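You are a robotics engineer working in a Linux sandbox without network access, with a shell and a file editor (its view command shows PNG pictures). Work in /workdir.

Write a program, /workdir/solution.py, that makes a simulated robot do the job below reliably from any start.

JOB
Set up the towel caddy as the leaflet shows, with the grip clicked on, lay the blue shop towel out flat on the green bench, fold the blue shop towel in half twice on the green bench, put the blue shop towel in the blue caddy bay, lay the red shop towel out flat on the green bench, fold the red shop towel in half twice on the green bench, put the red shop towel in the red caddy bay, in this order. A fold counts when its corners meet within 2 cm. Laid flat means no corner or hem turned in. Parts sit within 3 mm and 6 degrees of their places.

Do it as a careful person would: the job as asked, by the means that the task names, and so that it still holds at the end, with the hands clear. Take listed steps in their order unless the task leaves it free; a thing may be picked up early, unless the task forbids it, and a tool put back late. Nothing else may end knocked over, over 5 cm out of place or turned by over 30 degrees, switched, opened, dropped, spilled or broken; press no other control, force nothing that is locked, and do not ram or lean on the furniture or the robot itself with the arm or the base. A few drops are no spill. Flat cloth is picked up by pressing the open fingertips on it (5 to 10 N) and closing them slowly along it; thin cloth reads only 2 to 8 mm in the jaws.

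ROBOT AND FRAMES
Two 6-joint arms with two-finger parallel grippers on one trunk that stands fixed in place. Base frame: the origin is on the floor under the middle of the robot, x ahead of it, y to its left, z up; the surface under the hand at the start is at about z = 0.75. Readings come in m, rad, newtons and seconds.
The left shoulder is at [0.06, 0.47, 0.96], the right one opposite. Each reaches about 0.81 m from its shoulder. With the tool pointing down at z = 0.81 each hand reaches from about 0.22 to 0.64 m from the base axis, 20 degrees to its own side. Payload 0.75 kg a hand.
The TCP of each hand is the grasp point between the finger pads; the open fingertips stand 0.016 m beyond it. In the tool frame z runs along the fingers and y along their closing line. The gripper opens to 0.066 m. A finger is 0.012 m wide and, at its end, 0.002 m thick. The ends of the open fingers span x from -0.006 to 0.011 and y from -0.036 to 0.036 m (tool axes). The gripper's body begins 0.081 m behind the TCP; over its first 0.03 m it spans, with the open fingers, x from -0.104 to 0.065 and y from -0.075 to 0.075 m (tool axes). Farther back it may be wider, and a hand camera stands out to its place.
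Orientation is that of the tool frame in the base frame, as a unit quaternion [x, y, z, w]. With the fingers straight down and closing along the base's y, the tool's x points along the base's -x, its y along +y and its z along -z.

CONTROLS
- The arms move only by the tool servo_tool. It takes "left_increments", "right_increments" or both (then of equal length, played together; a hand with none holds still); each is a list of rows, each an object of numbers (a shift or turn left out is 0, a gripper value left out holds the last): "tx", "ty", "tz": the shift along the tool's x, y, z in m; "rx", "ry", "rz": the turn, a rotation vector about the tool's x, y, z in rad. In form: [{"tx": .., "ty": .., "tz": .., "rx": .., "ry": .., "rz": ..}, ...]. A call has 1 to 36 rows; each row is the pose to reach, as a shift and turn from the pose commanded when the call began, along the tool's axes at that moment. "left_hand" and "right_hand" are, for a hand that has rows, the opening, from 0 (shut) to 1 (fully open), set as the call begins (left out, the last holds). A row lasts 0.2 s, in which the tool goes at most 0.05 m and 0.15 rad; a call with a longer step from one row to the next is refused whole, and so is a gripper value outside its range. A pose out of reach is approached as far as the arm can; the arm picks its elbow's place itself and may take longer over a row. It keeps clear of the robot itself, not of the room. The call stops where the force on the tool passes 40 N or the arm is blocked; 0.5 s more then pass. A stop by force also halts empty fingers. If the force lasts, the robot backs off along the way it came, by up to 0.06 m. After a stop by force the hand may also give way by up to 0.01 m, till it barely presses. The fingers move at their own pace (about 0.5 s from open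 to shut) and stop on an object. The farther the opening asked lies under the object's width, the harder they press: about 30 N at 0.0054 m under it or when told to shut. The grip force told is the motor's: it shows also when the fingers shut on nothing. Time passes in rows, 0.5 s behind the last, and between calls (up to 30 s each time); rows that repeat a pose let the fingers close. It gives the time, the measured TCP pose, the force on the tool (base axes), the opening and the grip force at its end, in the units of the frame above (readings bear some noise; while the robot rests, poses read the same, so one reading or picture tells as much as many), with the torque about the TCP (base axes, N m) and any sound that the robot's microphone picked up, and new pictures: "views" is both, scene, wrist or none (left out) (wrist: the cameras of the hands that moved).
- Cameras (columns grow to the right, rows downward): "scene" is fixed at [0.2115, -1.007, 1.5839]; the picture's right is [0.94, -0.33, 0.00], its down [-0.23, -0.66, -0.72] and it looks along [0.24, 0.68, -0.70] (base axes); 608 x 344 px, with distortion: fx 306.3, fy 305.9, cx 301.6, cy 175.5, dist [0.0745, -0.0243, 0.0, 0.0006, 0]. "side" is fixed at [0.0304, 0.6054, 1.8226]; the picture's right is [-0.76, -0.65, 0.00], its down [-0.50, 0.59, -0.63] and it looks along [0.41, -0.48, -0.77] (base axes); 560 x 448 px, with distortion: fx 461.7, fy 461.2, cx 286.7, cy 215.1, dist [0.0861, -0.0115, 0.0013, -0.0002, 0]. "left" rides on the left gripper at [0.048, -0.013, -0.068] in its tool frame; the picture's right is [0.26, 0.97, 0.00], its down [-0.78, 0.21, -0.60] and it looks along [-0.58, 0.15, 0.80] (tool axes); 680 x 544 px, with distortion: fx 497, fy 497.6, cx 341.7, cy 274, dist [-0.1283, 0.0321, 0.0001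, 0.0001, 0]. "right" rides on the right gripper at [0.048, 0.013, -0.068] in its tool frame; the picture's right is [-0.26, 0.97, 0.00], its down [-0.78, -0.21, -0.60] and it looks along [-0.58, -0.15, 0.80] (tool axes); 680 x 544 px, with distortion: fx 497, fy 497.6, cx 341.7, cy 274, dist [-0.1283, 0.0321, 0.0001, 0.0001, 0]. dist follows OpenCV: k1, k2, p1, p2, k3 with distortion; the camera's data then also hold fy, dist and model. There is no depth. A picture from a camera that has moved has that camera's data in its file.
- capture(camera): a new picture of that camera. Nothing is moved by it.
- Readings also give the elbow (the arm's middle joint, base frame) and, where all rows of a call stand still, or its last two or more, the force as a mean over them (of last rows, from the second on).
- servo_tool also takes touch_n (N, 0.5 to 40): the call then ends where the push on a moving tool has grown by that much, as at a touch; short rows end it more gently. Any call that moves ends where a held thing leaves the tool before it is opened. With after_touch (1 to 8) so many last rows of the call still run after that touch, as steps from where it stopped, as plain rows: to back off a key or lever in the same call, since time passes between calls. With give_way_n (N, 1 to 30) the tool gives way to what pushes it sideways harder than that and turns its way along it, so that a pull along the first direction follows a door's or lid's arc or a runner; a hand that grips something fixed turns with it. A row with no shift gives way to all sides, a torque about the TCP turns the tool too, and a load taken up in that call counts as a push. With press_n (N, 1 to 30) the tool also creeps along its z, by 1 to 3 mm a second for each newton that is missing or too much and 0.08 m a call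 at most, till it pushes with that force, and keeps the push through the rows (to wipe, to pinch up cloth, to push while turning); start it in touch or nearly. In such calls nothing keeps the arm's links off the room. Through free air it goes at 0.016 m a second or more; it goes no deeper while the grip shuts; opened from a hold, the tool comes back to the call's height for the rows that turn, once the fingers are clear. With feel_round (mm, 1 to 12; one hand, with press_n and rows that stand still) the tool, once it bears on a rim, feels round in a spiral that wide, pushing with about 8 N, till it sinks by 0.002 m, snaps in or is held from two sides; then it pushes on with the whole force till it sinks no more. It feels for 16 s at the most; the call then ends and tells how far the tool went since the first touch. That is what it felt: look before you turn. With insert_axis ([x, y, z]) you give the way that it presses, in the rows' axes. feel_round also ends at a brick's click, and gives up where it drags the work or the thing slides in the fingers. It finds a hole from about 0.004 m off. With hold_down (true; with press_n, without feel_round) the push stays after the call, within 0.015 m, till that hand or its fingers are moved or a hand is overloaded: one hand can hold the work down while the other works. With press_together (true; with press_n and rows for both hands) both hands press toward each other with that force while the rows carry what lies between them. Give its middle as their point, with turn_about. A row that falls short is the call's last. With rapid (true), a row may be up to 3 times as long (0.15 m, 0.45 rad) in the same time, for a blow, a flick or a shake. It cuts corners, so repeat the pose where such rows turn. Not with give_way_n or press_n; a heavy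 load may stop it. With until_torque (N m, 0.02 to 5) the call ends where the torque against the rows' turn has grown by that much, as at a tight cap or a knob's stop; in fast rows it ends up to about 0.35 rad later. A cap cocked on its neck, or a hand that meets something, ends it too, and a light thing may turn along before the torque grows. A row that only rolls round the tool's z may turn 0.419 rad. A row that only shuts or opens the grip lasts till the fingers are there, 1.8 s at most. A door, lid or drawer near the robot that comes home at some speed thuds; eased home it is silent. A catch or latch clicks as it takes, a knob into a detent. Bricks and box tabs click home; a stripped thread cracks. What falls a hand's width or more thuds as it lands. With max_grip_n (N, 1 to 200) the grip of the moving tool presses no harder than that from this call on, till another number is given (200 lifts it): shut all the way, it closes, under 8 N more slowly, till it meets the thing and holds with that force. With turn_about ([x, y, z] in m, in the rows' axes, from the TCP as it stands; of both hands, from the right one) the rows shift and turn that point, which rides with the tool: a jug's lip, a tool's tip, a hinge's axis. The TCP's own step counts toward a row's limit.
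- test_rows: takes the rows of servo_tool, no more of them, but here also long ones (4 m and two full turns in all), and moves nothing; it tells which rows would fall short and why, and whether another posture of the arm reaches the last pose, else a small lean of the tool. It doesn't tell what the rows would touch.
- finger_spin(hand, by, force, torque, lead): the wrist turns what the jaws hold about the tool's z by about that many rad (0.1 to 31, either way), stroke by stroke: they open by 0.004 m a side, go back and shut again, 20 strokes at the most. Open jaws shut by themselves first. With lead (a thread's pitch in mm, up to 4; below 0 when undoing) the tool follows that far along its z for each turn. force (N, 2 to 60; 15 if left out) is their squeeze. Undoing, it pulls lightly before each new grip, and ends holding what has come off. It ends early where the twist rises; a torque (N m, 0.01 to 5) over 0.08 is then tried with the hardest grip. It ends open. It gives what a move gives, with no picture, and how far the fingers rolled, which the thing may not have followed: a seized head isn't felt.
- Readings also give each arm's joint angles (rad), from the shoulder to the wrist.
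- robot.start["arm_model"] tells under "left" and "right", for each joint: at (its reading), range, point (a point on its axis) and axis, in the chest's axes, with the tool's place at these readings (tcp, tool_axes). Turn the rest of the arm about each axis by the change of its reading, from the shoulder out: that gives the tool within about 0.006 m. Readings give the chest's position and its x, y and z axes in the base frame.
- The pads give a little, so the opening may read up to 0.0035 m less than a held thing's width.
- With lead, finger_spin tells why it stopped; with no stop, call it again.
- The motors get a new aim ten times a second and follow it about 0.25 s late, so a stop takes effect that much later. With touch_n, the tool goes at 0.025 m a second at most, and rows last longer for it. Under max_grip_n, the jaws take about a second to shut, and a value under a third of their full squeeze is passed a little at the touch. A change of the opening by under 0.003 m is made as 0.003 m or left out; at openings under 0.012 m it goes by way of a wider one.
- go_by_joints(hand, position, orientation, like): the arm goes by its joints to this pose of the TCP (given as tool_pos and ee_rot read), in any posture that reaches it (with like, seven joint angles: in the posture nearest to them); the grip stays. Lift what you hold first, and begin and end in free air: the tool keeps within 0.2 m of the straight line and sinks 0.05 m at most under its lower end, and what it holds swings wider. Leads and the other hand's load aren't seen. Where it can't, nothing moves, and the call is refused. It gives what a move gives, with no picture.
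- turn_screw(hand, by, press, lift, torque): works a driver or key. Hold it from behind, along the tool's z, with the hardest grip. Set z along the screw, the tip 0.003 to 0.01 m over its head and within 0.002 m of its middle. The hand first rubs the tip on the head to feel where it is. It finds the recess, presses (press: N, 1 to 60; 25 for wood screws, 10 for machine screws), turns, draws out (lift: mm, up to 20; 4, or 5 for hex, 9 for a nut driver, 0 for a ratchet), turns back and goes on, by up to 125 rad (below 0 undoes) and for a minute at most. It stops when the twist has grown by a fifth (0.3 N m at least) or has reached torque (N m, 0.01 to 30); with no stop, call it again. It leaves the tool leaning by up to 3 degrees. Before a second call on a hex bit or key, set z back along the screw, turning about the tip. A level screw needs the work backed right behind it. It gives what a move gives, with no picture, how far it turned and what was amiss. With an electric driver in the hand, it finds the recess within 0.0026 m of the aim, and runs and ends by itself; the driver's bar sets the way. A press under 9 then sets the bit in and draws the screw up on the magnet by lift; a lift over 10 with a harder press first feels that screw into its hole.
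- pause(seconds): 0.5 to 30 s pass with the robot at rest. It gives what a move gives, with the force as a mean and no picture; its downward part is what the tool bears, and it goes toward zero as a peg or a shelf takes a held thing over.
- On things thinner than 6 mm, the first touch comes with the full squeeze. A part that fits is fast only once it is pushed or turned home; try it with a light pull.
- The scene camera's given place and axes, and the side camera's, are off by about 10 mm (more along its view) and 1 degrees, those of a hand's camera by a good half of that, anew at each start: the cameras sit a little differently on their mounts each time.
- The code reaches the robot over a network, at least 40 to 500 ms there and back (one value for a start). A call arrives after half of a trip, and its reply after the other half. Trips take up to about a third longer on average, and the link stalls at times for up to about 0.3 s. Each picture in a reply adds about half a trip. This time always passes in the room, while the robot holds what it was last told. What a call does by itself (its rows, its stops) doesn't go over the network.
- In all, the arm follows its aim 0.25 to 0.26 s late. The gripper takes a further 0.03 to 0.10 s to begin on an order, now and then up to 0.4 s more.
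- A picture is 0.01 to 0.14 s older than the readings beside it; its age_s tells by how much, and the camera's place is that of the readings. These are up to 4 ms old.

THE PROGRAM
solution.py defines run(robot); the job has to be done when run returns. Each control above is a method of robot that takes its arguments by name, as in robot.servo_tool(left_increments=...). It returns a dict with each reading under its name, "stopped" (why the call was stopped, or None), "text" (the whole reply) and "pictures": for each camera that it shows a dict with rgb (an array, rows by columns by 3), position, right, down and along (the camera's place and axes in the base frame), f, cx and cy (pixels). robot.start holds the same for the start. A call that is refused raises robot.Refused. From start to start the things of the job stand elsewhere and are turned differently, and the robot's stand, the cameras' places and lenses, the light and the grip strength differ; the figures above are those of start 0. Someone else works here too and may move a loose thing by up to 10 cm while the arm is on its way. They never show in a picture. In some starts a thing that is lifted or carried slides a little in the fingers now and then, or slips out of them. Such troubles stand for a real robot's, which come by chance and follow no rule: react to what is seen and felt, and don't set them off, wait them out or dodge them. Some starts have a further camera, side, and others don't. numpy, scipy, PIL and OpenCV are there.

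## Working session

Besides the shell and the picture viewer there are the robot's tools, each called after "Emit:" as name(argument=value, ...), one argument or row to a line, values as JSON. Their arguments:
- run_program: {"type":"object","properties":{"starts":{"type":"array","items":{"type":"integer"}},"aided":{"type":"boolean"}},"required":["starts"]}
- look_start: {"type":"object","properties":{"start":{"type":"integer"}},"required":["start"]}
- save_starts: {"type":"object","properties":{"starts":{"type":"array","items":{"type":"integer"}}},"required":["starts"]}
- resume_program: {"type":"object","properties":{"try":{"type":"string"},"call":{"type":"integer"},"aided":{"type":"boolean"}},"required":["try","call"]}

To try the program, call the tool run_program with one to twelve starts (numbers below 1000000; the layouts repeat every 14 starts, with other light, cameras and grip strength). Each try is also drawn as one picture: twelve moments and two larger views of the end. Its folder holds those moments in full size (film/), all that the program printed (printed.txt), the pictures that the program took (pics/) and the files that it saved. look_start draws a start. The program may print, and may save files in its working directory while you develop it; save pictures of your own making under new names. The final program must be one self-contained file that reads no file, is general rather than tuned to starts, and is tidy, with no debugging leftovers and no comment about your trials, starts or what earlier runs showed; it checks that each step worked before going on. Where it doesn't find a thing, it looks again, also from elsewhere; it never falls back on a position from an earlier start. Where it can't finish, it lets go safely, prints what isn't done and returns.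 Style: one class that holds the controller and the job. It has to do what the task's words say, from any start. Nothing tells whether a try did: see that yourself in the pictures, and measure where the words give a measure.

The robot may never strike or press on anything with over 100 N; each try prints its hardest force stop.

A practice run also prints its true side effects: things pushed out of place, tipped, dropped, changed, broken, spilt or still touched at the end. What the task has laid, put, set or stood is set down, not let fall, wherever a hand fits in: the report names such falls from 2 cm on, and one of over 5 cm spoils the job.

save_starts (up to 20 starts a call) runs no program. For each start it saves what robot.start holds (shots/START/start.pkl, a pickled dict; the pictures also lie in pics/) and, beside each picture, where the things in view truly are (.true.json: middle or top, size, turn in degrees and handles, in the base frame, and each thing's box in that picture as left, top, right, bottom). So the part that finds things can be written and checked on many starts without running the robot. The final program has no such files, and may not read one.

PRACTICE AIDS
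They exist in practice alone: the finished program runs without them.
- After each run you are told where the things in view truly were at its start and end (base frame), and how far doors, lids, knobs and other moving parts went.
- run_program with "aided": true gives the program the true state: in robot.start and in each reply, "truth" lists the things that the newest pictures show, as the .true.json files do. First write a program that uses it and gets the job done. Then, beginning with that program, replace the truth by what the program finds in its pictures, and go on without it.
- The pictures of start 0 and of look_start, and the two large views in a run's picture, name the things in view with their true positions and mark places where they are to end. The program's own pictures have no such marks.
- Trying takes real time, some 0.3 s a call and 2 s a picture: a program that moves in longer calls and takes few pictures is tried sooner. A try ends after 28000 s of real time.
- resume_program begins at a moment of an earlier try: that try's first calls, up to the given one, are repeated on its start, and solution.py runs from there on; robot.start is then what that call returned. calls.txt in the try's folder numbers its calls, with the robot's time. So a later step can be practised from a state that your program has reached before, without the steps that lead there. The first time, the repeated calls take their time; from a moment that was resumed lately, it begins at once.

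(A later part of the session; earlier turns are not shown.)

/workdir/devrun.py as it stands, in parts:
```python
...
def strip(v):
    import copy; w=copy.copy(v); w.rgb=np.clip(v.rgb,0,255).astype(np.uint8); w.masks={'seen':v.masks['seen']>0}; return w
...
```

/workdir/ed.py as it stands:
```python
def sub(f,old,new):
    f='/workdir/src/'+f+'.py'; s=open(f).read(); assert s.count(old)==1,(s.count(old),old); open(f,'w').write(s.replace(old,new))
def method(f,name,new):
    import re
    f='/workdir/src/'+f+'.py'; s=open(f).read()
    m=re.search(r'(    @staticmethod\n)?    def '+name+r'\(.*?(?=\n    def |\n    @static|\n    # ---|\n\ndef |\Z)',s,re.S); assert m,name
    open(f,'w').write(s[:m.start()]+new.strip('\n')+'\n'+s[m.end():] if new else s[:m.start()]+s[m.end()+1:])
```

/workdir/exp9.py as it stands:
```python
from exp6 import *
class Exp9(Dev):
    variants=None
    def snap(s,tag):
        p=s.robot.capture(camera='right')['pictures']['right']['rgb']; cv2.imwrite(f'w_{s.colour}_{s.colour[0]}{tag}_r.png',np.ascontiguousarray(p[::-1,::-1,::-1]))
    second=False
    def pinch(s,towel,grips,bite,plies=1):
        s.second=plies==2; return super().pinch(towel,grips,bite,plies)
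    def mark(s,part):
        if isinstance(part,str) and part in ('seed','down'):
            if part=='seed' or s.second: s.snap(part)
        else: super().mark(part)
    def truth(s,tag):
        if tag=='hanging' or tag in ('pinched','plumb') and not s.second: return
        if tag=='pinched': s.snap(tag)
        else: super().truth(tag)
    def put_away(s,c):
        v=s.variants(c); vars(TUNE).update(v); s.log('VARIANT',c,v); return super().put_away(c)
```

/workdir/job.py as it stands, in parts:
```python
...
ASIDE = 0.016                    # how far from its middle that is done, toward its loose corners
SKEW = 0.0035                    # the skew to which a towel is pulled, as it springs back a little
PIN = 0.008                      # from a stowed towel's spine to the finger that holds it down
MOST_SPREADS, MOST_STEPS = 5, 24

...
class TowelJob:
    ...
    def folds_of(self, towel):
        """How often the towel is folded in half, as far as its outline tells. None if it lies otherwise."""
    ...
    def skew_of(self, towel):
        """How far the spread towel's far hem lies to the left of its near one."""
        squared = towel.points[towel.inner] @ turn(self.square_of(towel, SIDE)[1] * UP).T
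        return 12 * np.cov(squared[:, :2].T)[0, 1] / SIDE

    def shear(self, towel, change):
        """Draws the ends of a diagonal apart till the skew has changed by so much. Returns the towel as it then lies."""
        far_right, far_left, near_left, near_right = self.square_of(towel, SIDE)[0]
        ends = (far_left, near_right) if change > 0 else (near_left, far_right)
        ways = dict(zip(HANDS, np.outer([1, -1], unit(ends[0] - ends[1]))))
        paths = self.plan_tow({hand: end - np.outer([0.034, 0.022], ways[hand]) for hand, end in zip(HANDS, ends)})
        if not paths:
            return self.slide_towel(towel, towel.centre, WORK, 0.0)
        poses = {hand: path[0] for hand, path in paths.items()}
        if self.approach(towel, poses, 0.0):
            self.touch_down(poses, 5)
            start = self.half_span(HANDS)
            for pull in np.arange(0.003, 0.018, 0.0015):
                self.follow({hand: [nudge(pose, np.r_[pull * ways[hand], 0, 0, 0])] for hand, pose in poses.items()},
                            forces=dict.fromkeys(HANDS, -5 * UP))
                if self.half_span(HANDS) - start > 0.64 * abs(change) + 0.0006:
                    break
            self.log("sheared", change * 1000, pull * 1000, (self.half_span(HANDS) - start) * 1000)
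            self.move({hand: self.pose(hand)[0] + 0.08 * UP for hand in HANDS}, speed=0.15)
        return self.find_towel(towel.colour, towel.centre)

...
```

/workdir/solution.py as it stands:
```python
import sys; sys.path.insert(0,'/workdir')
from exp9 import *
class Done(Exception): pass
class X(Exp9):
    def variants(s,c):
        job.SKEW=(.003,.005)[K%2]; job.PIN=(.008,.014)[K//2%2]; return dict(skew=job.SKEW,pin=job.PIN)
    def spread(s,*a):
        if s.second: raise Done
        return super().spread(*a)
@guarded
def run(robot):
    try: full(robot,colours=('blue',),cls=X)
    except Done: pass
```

```bash
cd /workdir && cat > an10.py <<'E'
import sys,glob,re,numpy as np
f=lambda a:str(np.round(a).astype(int).tolist()).replace(' ','')
def arr(l,tag): return np.array(eval('[['+l.split(tag)[1].split('[[',1)[1].lstrip('[').split(']]')[0]+']]'),float)
mx=lambda C:round(max(np.linalg.norm(a-b) for a in C for b in C))
for run in sys.argv[1:]:
  for d in sorted(glob.glob(f'runs/{run}*')):
    T=open(d+'/log.txt').read(); k=d[14:]
    for part in T.split('VARIANT')[1:]:
        L=part.split('\n'); v=re.sub("[{}' :]",'',L[0]); out=[k,v]
        out+=['skew',[x.split('skew')[1].strip()[:5] for x in L[1:] if '] skew' in x]]
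        I=[i for i,l in enumerate(L) if 'TRUE plumb' in l and [x for x in L[:i] if 'STATE' in x][-1].endswith(' 1')]
        if I:
            i=I[-1]; A=arr([x for x in L[:i] if 'SEEN' in x][-1],'TRUE'); P=arr(L[i],'plumb'); S=[arr(x,'TRUE') for x in L[i:] if 'SEEN' in x and 'TRUE [[' in x]
            o=np.argsort(-A[:,0]); BO,LI=sorted(o[:2],key=lambda k:-A[k,2]); TO,UI=sorted(o[2:],key=lambda k:-A[k,2]); K=[LI,UI,TO]
            e=(A[BO]+A[LI]-A[TO]-A[UI]); e[2]=0; e/=np.linalg.norm(e); n=np.cross([0,0,1],e)
            out+=['low-up far %.1f near %.1f'%((A[LI]-A[BO])@e,(A[UI]-A[TO])@e),'side %.1f %.1f'%((A[LI]-A[BO])@n,(A[UI]-A[TO])@n),'plumb',f(P[[BO]+K,2]),mx(S[0])]
            out+=[[x.split('spans')[1].strip()[:22] for x in L[:i] if '] spans' in x][-2:]]
        print(*out)
E
python3 an10.py 078 079 | cut -c1-230; diff <(cat src_078/p7_towel.py) src/p7_towel.py | head -120
```

```text
221 bluedrape2,shift0.0 skew ['-13.7', '-12.0', '-3.5', '-0.26'] low-up far 2.9 near 2.0 side -3.1 -1.1 plumb [39,33,32,37] 14 ['139.2 137.9 29.6 [400.', '136.9 138.5 30.3 [405.']
221 reddrape1,shift0.0025 skew ['-2.1', '1.4', '4.8', '4.8'] low-up far 2.0 near 2.8 side -1.1 -4.1 plumb [33,28,29,34] 14 ['139.6 139.6 30.3 [403.', '139.6 139.2 30.1 [406.']
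222 bluedrape1,shift0.0025 skew ['-10.0', '-10.0', '-2.7', '3.3'] low-up far -1.2 near 0.1 side -2.9 1.0 plumb [29,26,9,19] 35 ['138.4 138.0 28.9 [401.', '138.4 138.3 30.3 [406.']
222 reddrape2,shift0.0025 skew ['-0.78', '-3.6', '0.234', '4.3'] low-up far 3.0 near -0.1 side -1.1 -2.0 plumb [31,26,26,32] 16 ['139.9 139.2 29.9 [404.', '138.4 138.6 30.0 [407.']
223 bluedrape2,shift0.0025 skew ['-13.4', '-8.8', '-1.3', '-0.30'] low-up far 2.8 near 2.7 side -3.2 -4.2 plumb [29,1,1,16] 99 ['139.4 138.6 28.7 [402.', '138.6 138.3 30.2 [408.']
224 bluedrape1,shift0.0 skew ['-15.4', '-13.2', '-5.7', '-1.5'] low-up far 3.9 near 2.0 side -3.2 -1.1 plumb [36,20,30,31] 22 ['138.7 137.8 29.7 [399.', '137.3 138.0 30.0 [404.']
224 reddrape2,shift0.0025 skew ['0.238', '3.1', '-0.79', '-3.3'] low-up far 6.0 near 0.7 side -0.3 -5.0 plumb [33,16,29,32] 28 ['139.2 138.7 29.4 [399.', '139.5 139.1 29.8 [405.']
225 bluedrape2,shift0.0 skew ['-12.4', '-11.1', '-5.0', '-0.72'] low-up far 4.8 near 3.9 side -3.3 -2.3 plumb [30,13,29,62] 24 ['139.0 137.6 29.4 [398.', '137.4 138.6 29.5 [403.']
225 reddrape1,shift0.0 skew ['-4.2', '-3.2', '1.7', '1.7'] low-up far 3.2 near -1.7 side -8.4 -6.9 plumb [32,30,25,35] 22 ['140.2 138.6 29.7 [394.', '137.6 138.6 29.9 [404.']
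226 bluedrape1,shift0.0025 skew ['-10.8', '-7.5', '-2.4', '-0.14'] low-up far 2.1 near 4.9 side 0.9 -1.3 plumb [32,16,32,33] 22 ['138.5 138.7 29.7 [401.', '138.4 138.1 30.1 [407.']
226 reddrape2,shift0.0 skew ['-3.6', '-3.7', '0.846', '1.3'] low-up far 2.9 near 0.8 side -3.1 -6.0 plumb [31,27,28,33] 18 ['140.2 140.5 29.7 [398.', '139.6 139.6 29.6 [401.']
227 bluedrape2,shift0.0025 skew ['-12.3', '-6.6', '1.2', '2.5'] low-up far -1.3 near -2.0 side -5.9 -0.9 plumb [30,27,14,41] 34 ['139.4 138.5 29.4 [402.', '139.1 138.9 31.0 [406.']
227 reddrape1,shift0.0025 skew ['-5.1', '-3.0', '2.1', '2.1'] low-up far 7.5 near 0.8 side -6.6 -2.1 plumb [38,27,28,33] 27 ['138.9 138.4 29.2 [400.', '138.4 138.8 29.8 [407.']
228 bluedrape1,shift0.0 skew ['-9.7', '-8.2', '-3.0', '0.422'] low-up far 1.9 near 2.0 side -3.1 -0.1 plumb [29,15,32,34] 21 ['139.5 138.7 29.8 [400.', '138.1 137.9 30.0 [403.']
228 reddrape2,shift0.0 skew ['-4.2', '-5.4', '2.3', '2.3'] low-up far 2.9 near 0.9 side -1.1 -3.0 plumb [33,15,34,41] 36 ['140.2 139.9 29.3 [397.', '138.9 139.0 29.9 [402.']
229 bluedrape2,shift0.0 skew ['-19.0', '-23.5', '-5.8', '-3.0'] low-up far 3.9 near 3.0 side -3.2 -0.1 plumb [30,16,28,32] 21 ['139.5 138.0 30.3 [396.', '136.8 138.3 30.5 [401.']
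229 reddrape1,shift0.0025 skew ['-6.5', '-5.5', '-2.8', '2.4'] low-up far 6.8 near -0.1 side -5.3 -2.0 plumb [36,27,28,35] 18 ['139.7 139.0 30.5 [398.', '138.3 139.5 29.8 [402.']
230 bluedrape1,shift0.0025 skew ['-10.8', '-9.7', '-2.1', '2.5'] low-up far -1.2 near -0.9 side -5.0 2.0 plumb [32,29,32,33] 13 ['138.8 137.7 29.8 [402.', '137.6 137.9 29.8 [406.']
230 reddrape2,shift0.0025 skew ['-3.0', '2.3', '2.3', '2.3'] low-up far 3.8 near 1.9 side -4.2 -2.1 plumb [37,31,32,37] 15 ['139.3 138.3 30.0 [400.', '137.7 137.7 29.7 [405.']
231 bluedrape2,shift0.0025 skew ['-12.4', '-7.5', '-3.2', '0.538'] low-up far 0.9 near 2.9 side -2.1 -2.2 plumb [29,15,30,35] 23 ['139.7 139.0 29.6 [402.', '137.9 137.7 29.5 [408.']
231 reddrape1,shift0.0 skew ['-3.9', '-6.1', '2.2', '2.2'] low-up far 0.9 near 1.0 side -1.0 -0.0 plumb [44,30,31,35] 28 ['139.6 139.2 30.2 [398.', '139.8 139.2 30.1 [402.']
232 bluedrape1,shift0.0 skew ['-11.2', '-13.3', '-5.8', '-0.05'] low-up far 4.9 near 2.9 side -3.2 -3.1 plumb [33,16,37,38] 25 ['139.7 138.0 29.8 [397.', '137.2 138.9 30.0 [400.']
232 reddrape2,shift0.0025 skew ['-1.7', '-4.1', '2.2', '2.2'] low-up far -0.1 near 0.0 side -1.0 0.0 plumb [33,30,28,34] 19 ['139.7 139.0 29.8 [403.', '138.2 138.6 29.7 [408.']
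233 blueskew0.005,pin0.008 skew ['-6.2', '8.0', '4.5', '4.5'] low-up far -2.1 near -2.0 side -2.9 0.1 plumb [30,29,14,30] 25 ['139.9 139.3 29.0 [399.', '138.9 139.4 30.2 [403.']
234 blueskew0.003,pin0.014 skew ['-6.9', '-0.63', '3.3', '3.3'] low-up far -2.9 near -1.0 side 2.1 1.0 plumb [35,33,19,33] 24 ['138.9 138.3 29.9 [399.', '138.6 139.5 29.3 [404.']
235 blueskew0.005,pin0.014 skew ['-9.1', '7.4', '4.0', '4.0'] low-up far -2.2 near -2.0 side -3.9 -0.9 plumb [33,30,15,31] 24 ['138.4 138.6 29.6 [398.', '139.4 137.9 29.7 [403.']
236 blueskew0.003,pin0.008 skew ['-13.9', '-0.01', '3.0', '3.0'] low-up far -1.4 near -1.1 side -6.9 -0.9 plumb [28,25,17,34] 23 ['139.7 139.3 29.8 [398.', '139.0 138.8 30.4 [403.']
237 blueskew0.005,pin0.008 skew ['-5.9', '4.0', '4.0'] low-up far -1.1 near -2.0 side -4.0 0.1 plumb [28,27,15,42] 30 ['139.8 139.2 29.1 [400.', '138.3 138.3 30.1 [402.']
238 blueskew0.003,pin0.014 skew ['-8.2', '3.5', '3.5'] low-up far -2.3 near -2.1 side -7.9 -1.9 plumb [28,27,22,39] 29 ['139.4 138.1 29.1 [398.', '138.1 138.5 30.8 [402.']
239 blueskew0.005,pin0.014 skew ['-3.7', '6.0', '6.0'] low-up far -0.1 near -1.1 side -2.0 -2.0 plumb [32,32,33,37] 11 ['139.0 137.4 29.0 [400.', '137.5 138.5 30.3 [404.']
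240 blueskew0.003,pin0.008 skew ['-10.8', '0.663', '0.669', '0.71'] low-up far 0.8 near 1.9 side -3.1 -1.1 plumb [32,17,35,37] 24 ['138.8 138.6 30.0 [397.', '137.9 137.4 30.2 [402.']
241 blueskew0.005,pin0.008 skew ['-10.8', '4.6', '4.6'] low-up far -1.2 near -1.0 side -4.0 0.0 plumb [28,28,16,30] 21 ['139.3 138.7 29.2 [399.', '138.8 138.4 30.2 [404.']
242 blueskew0.003,pin0.014 skew ['-6.9', '4.8', '2.3', '2.3'] low-up far -0.1 near 0.9 side -4.0 -2.0 plumb [28,26,28,34] 10 ['139.6 138.4 29.1 [401.', '138.4 138.5 30.4 [404.']
243 blueskew0.005,pin0.014 skew ['-8.5', '7.6', '2.8', '4.6'] low-up far -1.3 near -1.1 side -3.9 -0.9 plumb [28,26,14,29] 21 ['138.7 137.6 28.5 [394.', '138.3 139.0 30.3 [402.']
244 blueskew0.003,pin0.008 skew ['-13.8', '3.1', '3.1'] low-up far -1.1 near -2.0 side -4.0 0.1 plumb [31,30,18,34] 19 ['139.7 138.4 29.5 [400.', '137.9 138.3 30.0 [404.']
162c162
<         self.touch_down(poses, TUNE.nip)
---
>         self.touch_down(poses, 9)
176c176
<             creased = 2 * TUNE.shift if folds else -way * np.clip(SIDE - before - behind, 0, 0.008)
---
>             creased = 0.0 if folds else -way * np.clip(SIDE - before - behind, 0, 0.008)
402c402
<                 if self.half_span(HANDS) - start > abs(change) / 8 ** 0.5 + 0.0005:
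---
>                 if self.half_span(HANDS) - start > 0.64 * abs(change) + 0.0006:
409,414c409
<         """Smooths the spread towel's corners and pulls it square. Returns it as it then lies.
< 
<         Cloth springs back part of the way, so the squaring is overdone a little.
<         """
<         wished = -0.005 * np.sign(self.skew_of(towel))
<         self.log("skew", self.skew_of(towel) * 1000)
---
>         """Smooths the spread towel's corners and pulls it square. Returns it as it then lies."""
421,422c416,417
<         for _ in range(2):
<             change = wished - self.skew_of(towel)
---
>         for _ in range(3):
>             change = SKEW - self.skew_of(towel)
424,425c419,421
<             if self.folds_of(towel) == 0 and abs(change) > 0.003:
<                 towel = self.shear(towel, change)
---
>             if self.folds_of(towel) != 0 or abs(change) < 0.0015:
>                 break
>             towel = self.shear(towel, change)
451c447
<         angle, way = self.square_of(towel, SIDE / (folds + 1))[1], TUNE.way if folds else -np.sign(self.laid[0])
---
>         angle, way = self.square_of(towel, SIDE / (folds + 1))[1], 1 if folds else -np.sign(self.laid[0])
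457c453
<         stops, place = DRAPES[folds and TUNE.drape], towel.centre
---
>         stops, place = DRAPES[folds], towel.centre
484c480
<         point = towel.centre - TUNE.way * TUNE.aside * np.cross(inward, UP)
---
>         point = towel.centre - ASIDE * np.cross(inward, UP)
495c491
<                 u = LABELS[towel.colour] - TUNE.way * TUNE.aside / 2
---
>                 u = LABELS[towel.colour] - ASIDE / 2
500c496,503
<         return None if self.is_stowed(towel.colour) else self.find_towel(towel.colour, stage)
---
>         stowed = self.find_in_bay(towel.colour)
>         if not stowed:
>             return self.find_towel(towel.colour, stage)
>         try:
>             self.flatten(stowed)
>         except self.troubles:
>             self.withdraw()
>         return None
502,503c505,506
<     def is_stowed(self, colour):
<         """Whether the towel lies within its bay."""
---
>     def find_in_bay(self, colour):
>         """The towel if it lies within its bay, else None."""
509c512
<             return False
---
>             return None
511,513c514,532
<         u, v, _ = np.abs((towel.outline - middle) @ self.caddy[1]).max(0)
<         self.log("bay", u * 1000, v * 1000)
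<         return max(u, v) < 0.11
---
>         self.log("bay", np.abs((towel.outline - middle) @ self.caddy[1]).max(0) * 1000)
>         return towel if np.abs((towel.outline - middle) @ self.caddy[1]).max() < 0.11 else None
> 
>     def flatten(self, towel):
>         """Holds the stowed towel's spine down with one finger, and with the other strokes out the hump that the
>         grip has left in its upper plies."""
>         along, across, _ = self.caddy[1].T
>         middle = compose(self.caddy, placed(LABELS[towel.colour] - ASIDE / 2))[0]
>         spine = min(self.span_of(towel, middle, -across) - PIN, 0.075)
>         grips = self.plan_grips({"right": (at(middle - spine * across, FLOOR + 0.004), along, -across)}, 0.0, JAW / 2)
>         self.log("flatten", spine * 1000, grips and grips["right"].pitch)
>         widths = np.linspace(0.046, 0.065, 4)
>         if grips and self.try_jump("right", self.grip_pose(grips["right"], -widths[0] / 2, 0.15)):
>             for _ in range(2):
>                 self.move({"right": self.grip_pose(grips["right"], -widths[0] / 2, 0.045)}, grip={"right": widths[0] / JAW})
>                 self.sweep(grips, widths, -0.005, 6)
>                 self.move({"right": self.pose("right")[0] + 0.04 * UP}, speed=0.1)
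>                 self.truth("stroked")
>             self.move({"right": self.pose("right")[0] + 0.1 * UP})
519c538
<             seen = self.folds_of(towel)
---
>             seen = None if self.grip_in_caddy(towel) else self.folds_of(towel)
525c544
<                     if spreads == MOST_SPREADS or spreads > 50:
---
>                     if spreads == MOST_SPREADS:
531d549
<                     if folds: spreads = 99
534c552
<                     towel = self.stow(towel)
---
>                     stray, towel = self.stray_of(towel), self.stow(towel)
535a554,555
>                         if stray > 0.02:
>                             print(f"Not done: the corners of the {colour} towel do not meet within 2 cm.")
537c557
<             except (JobError, self.robot.Refused) as trouble:
---
>             except self.troubles as trouble:
539c559
<                 self.set_down()
---
>                 self.withdraw()
```

```bash
cd /workdir && cat > an11.py <<'E'
import sys,glob,re,numpy as np
f=lambda a:str(np.round(a).astype(int).tolist()).replace(' ','')
def arr(l,tag): return np.array(eval('[['+l.split(tag)[1].split('[[',1)[1].lstrip('[').split(']]')[0]+']]'),float)
mx=lambda C:round(max(np.linalg.norm(a-b) for a in C for b in C))
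mx2=lambda C:mx(C[:,:2])
for d in sorted(glob.glob(f'runs/079*')):
    L=open(d+'/log.txt').read().split('\n'); k=d[14:]
    v=[l for l in L if 'VARIANT' in l][0][-40:]
    S=[arr(x,'TRUE') for x in L if 'SEEN' in x and 'TRUE [[' in x]
    St=[arr(x,'stroked') for x in L if 'TRUE stroked' in x]
    print(k,v,'bay',mx(S[-1]),mx2(S[-1]),'stroked',[(mx(s),mx2(s),f(s.mean(0)-S[-1].mean(0)),f(s[:,2])) for s in St],[x.split('] ',1)[1] for x in L if '] flatten' in x])
    print('    ',[x.split('] ',1)[1] for x in L if '] sheared' in x or '] skew' in x or ('] slide' in x and 0)])
E
python3 an11.py | cut -c1-300; grep -n "skew\|shear\|slide\|STATE" runs/079*240/log.txt | cut -c1-160; sed -n '/def stray_of/,/^    def [a-z_]*(/p;/def folds_of/,/^$/p' src/p6*.py
```

```text
233 RIANT blue {'skew': 0.005, 'pin': 0.008} bay 34 34 stroked [(28, 28, '[3,6,1]', '[10,21,19,9]'), (22, 21, '[4,7,0]', '[8,18,22,7]')] ['flatten 47.7 0.0']
     ['skew -6.2', 'sheared 11.2 12.0 11.2', 'skew 8.0', 'sheared -3.0 6.0 2.7', 'skew 4.5', 'skew 4.5']
234 RIANT blue {'skew': 0.003, 'pin': 0.014} bay 25 25 stroked [(26, 26, '[3,9,0]', '[8,7,9,7]'), (26, 26, '[4,8,0]', '[8,7,9,7]')] ['flatten 47.2 0.0']
     ['skew -6.9', 'sheared 9.9 9.0 9.3', 'skew -0.635', 'sheared 3.6 7.5 4.3', 'skew 3.3', 'skew 3.3']
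235 RIANT blue {'skew': 0.005, 'pin': 0.014} bay 19 19 stroked [(20, 20, '[0,4,0]', '[9,7,7,7]'), (19, 19, '[0,4,0]', '[9,7,7,7]')] ['flatten 39.9 0.0']
     ['skew -9.1', 'sheared 14.1 12.0 10.8', 'skew 7.4', 'sheared -2.4 4.5 2.1', 'skew 4.0', 'skew 4.0']
236 RIANT blue {'skew': 0.003, 'pin': 0.008} bay 34 33 stroked [(24, 23, '[-1,11,0]', '[10,10,16,9]'), (20, 19, '[2,22,0]', '[10,10,16,9]')] ['flatten 47.4 0.0']
     ['skew -13.9', 'sheared 16.9 15.0 15.4', 'skew -0.016', 'sheared 3.0 6.0 2.7', 'skew 3.0', 'skew 3.0']
237 RIANT blue {'skew': 0.005, 'pin': 0.008} bay 32 31 stroked [(28, 28, '[5,18,0]', '[9,7,12,8]'), (24, 22, '[8,26,2]', '[13,7,18,9]')] ['flatten 49.8 0.0']
     ['skew -5.9', 'sheared 10.9 12.0 8.2', 'skew 4.0', 'skew 4.0']
238 RIANT blue {'skew': 0.003, 'pin': 0.014} bay 28 27 stroked [(28, 27, '[0,4,0]', '[12,11,17,9]'), (27, 26, '[0,7,0]', '[12,11,17,9]')] ['flatten 46.1 0.0']
     ['skew -8.2', 'sheared 11.2 12.0 9.4', 'skew 3.5', 'skew 3.5']
239 RIANT blue {'skew': 0.005, 'pin': 0.014} bay 10 6 stroked [(10, 8, '[0,6,0]', '[8,8,16,7]'), (11, 8, '[-1,7,0]', '[8,8,17,7]')] ['flatten 46.7 0.0']
     ['skew -3.7', 'sheared 8.7 10.5 7.1', 'skew 6.0', 'skew 6.0']
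240 RIANT blue {'skew': 0.003, 'pin': 0.008} bay 18 17 stroked [(18, 17, '[4,18,0]', '[10,10,16,8]'), (14, 12, '[6,24,-2]', '[8,8,15,7]')] ['flatten 46.3 0.0']
     ['skew -10.8', 'sheared 13.8 13.5 9.7', 'skew 0.663', 'sheared 2.3 4.5 2.2', 'skew 0.669', 'sheared 2.3 4.5 2.9', 'skew 0.71']
241 RIANT blue {'skew': 0.005, 'pin': 0.008} bay 22 20 stroked [(19, 14, '[3,18,2]', '[12,7,20,10]'), (20, 12, '[4,23,3]', '[12,7,23,10]')] ['flatten 51.1 0.0']
     ['skew -10.8', 'sheared 15.8 15.0 11.5', 'skew 4.6', 'skew 4.6']
242 RIANT blue {'skew': 0.003, 'pin': 0.014} bay 13 11 stroked [(11, 8, '[0,1,0]', '[9,11,15,8]'), (11, 9, '[1,2,0]', '[9,11,15,8]')] ['flatten 41.3 0.0']
     ['skew -6.9', 'sheared 9.9 13.5 7.6', 'skew 4.8', 'sheared -1.8 4.5 2.0', 'skew 2.3', 'skew 2.3']
243 RIANT blue {'skew': 0.005, 'pin': 0.014} bay 23 23 stroked [(25, 25, '[0,1,0]', '[11,7,15,9]'), (26, 25, '[2,4,0]', '[11,7,15,9]')] ['flatten 45.7 0.0']
     ['skew -8.5', 'sheared 13.5 16.5 10.1', 'skew 7.6', 'sheared -2.6 6.0 3.1', 'skew 2.8', 'sheared 2.2 4.5 2.0', 'skew 4.6']
244 RIANT blue {'skew': 0.003, 'pin': 0.008} bay 33 33 stroked [(32, 31, '[0,14,0]', '[14,7,16,11]'), (31, 30, '[-1,30,1]', '[15,7,16,12]')] ['flatten 60.5 0.0']
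     ['skew -13.8', 'sheared 16.8 16.5 12.0', 'skew 3.1', 'skew 3.1']
52:[151 218s] VARIANT blue {'skew': 0.003, 'pin': 0.008}
54:[164 242s] STATE blue None
58:[172 251s] slide left 13 50.7 0.0 0.0032
75:[215 319s] STATE blue 0
87:[259 383s] skew -10.8
94:[274 400s] sheared 13.8 13.5 9.7
96:[285 418s] skew 0.663
99:[294 430s] sheared 2.3 4.5 2.2
101:[305 447s] skew 0.669
104:[314 459s] sheared 2.3 4.5 2.9
106:[325 477s] skew 0.71
107:[325 477s] STATE blue 0
123:[349 520s] STATE blue 1
128:[354 526s] slide left 13 -88.8 0.0 0.000501
130:[364 546s] STATE blue 1
149:[398 599s] STATE blue 2
153:[406 609s] slide right 13 -91.2 0.0 0.00102
155:[414 623s] STATE blue 2
    def stray_of(self, towel):
        """About how far apart the corners of the twice folded towel lie."""
        quad = self.quad_of(towel)
        return quad.sides.max() + quad.curls.max() + quad.bends.max() - SIDE / 2 - 0.007

    def folds_of(self, towel):
    def folds_of(self, towel):
        """How often the towel is folded in half, as far as its outline tells. None if it lies otherwise."""
        quad = self.quad_of(towel)
        if quad.sides.min() > SIDE - 0.03 and towel.area > 0.895 * SIDE ** 2 and quad.bends.max() < 0.0125:
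            return 0
        for folds, width in ((1, SIDE), (2, SIDE / 2)):
            if np.abs(np.sort(quad.sides) - [SIDE / 2 - 0.01, SIDE / 2 - 0.005, width, width]).max() < 0.032:
                return folds if folds == 1 or self.stray_of(towel) < 0.042 else None
        return None
```

```bash
cd /workdir && cat > e80.py <<'E'
from ed import *
sub('p7_towel','''    def shear(self, towel, change):
        """Draws the ends of a diagonal apart till the skew has changed by so much. Returns the towel as it then lies."""
''','''    def shear(self, towel, change, spring):
        """Draws the ends of a diagonal apart so that the skew changes by so much, and farther by what they
        will spring back. Returns the towel as it then lies."""
''')
sub('p7_towel','np.arange(0.003, 0.018, 0.0015)','np.arange(0.002, 0.018, np.clip(abs(change) / 6, 0.0007, 0.0015))')
sub('p7_towel','0.64 * abs(change) + 0.0006:','0.64 * abs(change) + spring:')
sub('p7_towel','''        for _ in range(3):
            change = SKEW - self.skew_of(towel)
            self.log("skew", self.skew_of(towel) * 1000)
            if self.folds_of(towel) != 0 or abs(change) < 0.0015:
                break
            towel = self.shear(towel, change)
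''','''        change = spring = 0.0
        for _ in range(MOST_SHEARS):
            before, change = change, SKEW - self.skew_of(towel)
            self.log("skew", self.skew_of(towel) * 1000)
            if self.folds_of(towel) != 0 or abs(change) < 0.0006:
                break
            spring = spring + 0.0007 if change * before > 0 else 0.0002
            towel = self.shear(towel, change, spring)
''')
sub('p0_head','SKEW = 0.0035                    # the skew to which a towel is pulled, as it springs back a little','SKEW = 0.0019                    # the skew from which a towel folds with its plies in line')
sub('p0_head','PIN = 0.008                      # from a stowed towel\'s spine to the finger that holds it down','PIN = 0.008                      # from a stowed towel\'s spine to the finger that stands still as it is stroked')
sub('p0_head','MOST_SPREADS, MOST_STEPS = 5, 24','MOST_SHEARS, MOST_SPREADS, MOST_STEPS = 5, 5, 18')
sub('p7_towel','''        """Holds the stowed towel's spine down with one finger, and with the other strokes out the hump that the
        grip has left in its upper plies."""''','''        """Strokes the stowed towel from its spine toward the bay's wall; that evens up the loose edges which
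        the grip has drawn apart."""''')
E
PYTHONPATH=. python3 e80.py && python3 build.py && cat build.py && cat > release.py <<'E'
# job.py without its development statements -> solution.py
import ast,re
src=open('job.py').read(); lines=src.split('\n'); tree=ast.parse(src); drop=set()
DEV={'log','mark','truth','seen'}
def isdev(n):
    return isinstance(n,ast.Expr) and isinstance(n.value,ast.Call) and isinstance(n.value.func,ast.Attribute) and isinstance(n.value.func.value,ast.Name) and n.value.func.value.id=='self' and n.value.func.attr in DEV
for n in ast.walk(tree):
    for field in ('body','orelse'):
        b=getattr(n,field,None)
        if isinstance(b,list) and b:
            d=[s for s in b if isdev(s)]
            if len(d)==len(b): print('EMPTY BLOCK at',n.lineno,lines[n.lineno-1])
            for s in d: drop|=set(range(s.lineno-1,s.end_lineno))
out='\n'.join(l for i,l in enumerate(lines) if i not in drop)
exec(open('release_edits.py').read())
open('solution.py','w').write(out)
for i,l in enumerate(out.split('\n')):
    if re.search(r'self\.(log|mark|truth|seen|rel)\b|TUNE|robot\.n\b|truth',l): print('LEFT',i+1,l)
E
echo "" > release_edits.py; python3 release.py; python3 -m py_compile solution.py; python3 -m pyflakes solution.py 2>&1 | head; wc solution.py
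```

```text
import glob,sys
src=''.join(open(f).read() for f in sorted(glob.glob('/workdir/src/p*.py')))
open('/workdir/job.py','w').write(src)
if len(sys.argv)>1: open('/workdir/solution.py','w').write(src)
LEFT 1166                     return self.seen(towel, views)
python3.13: No module named pyflakes
  1831  12202 102759 solution.py
```

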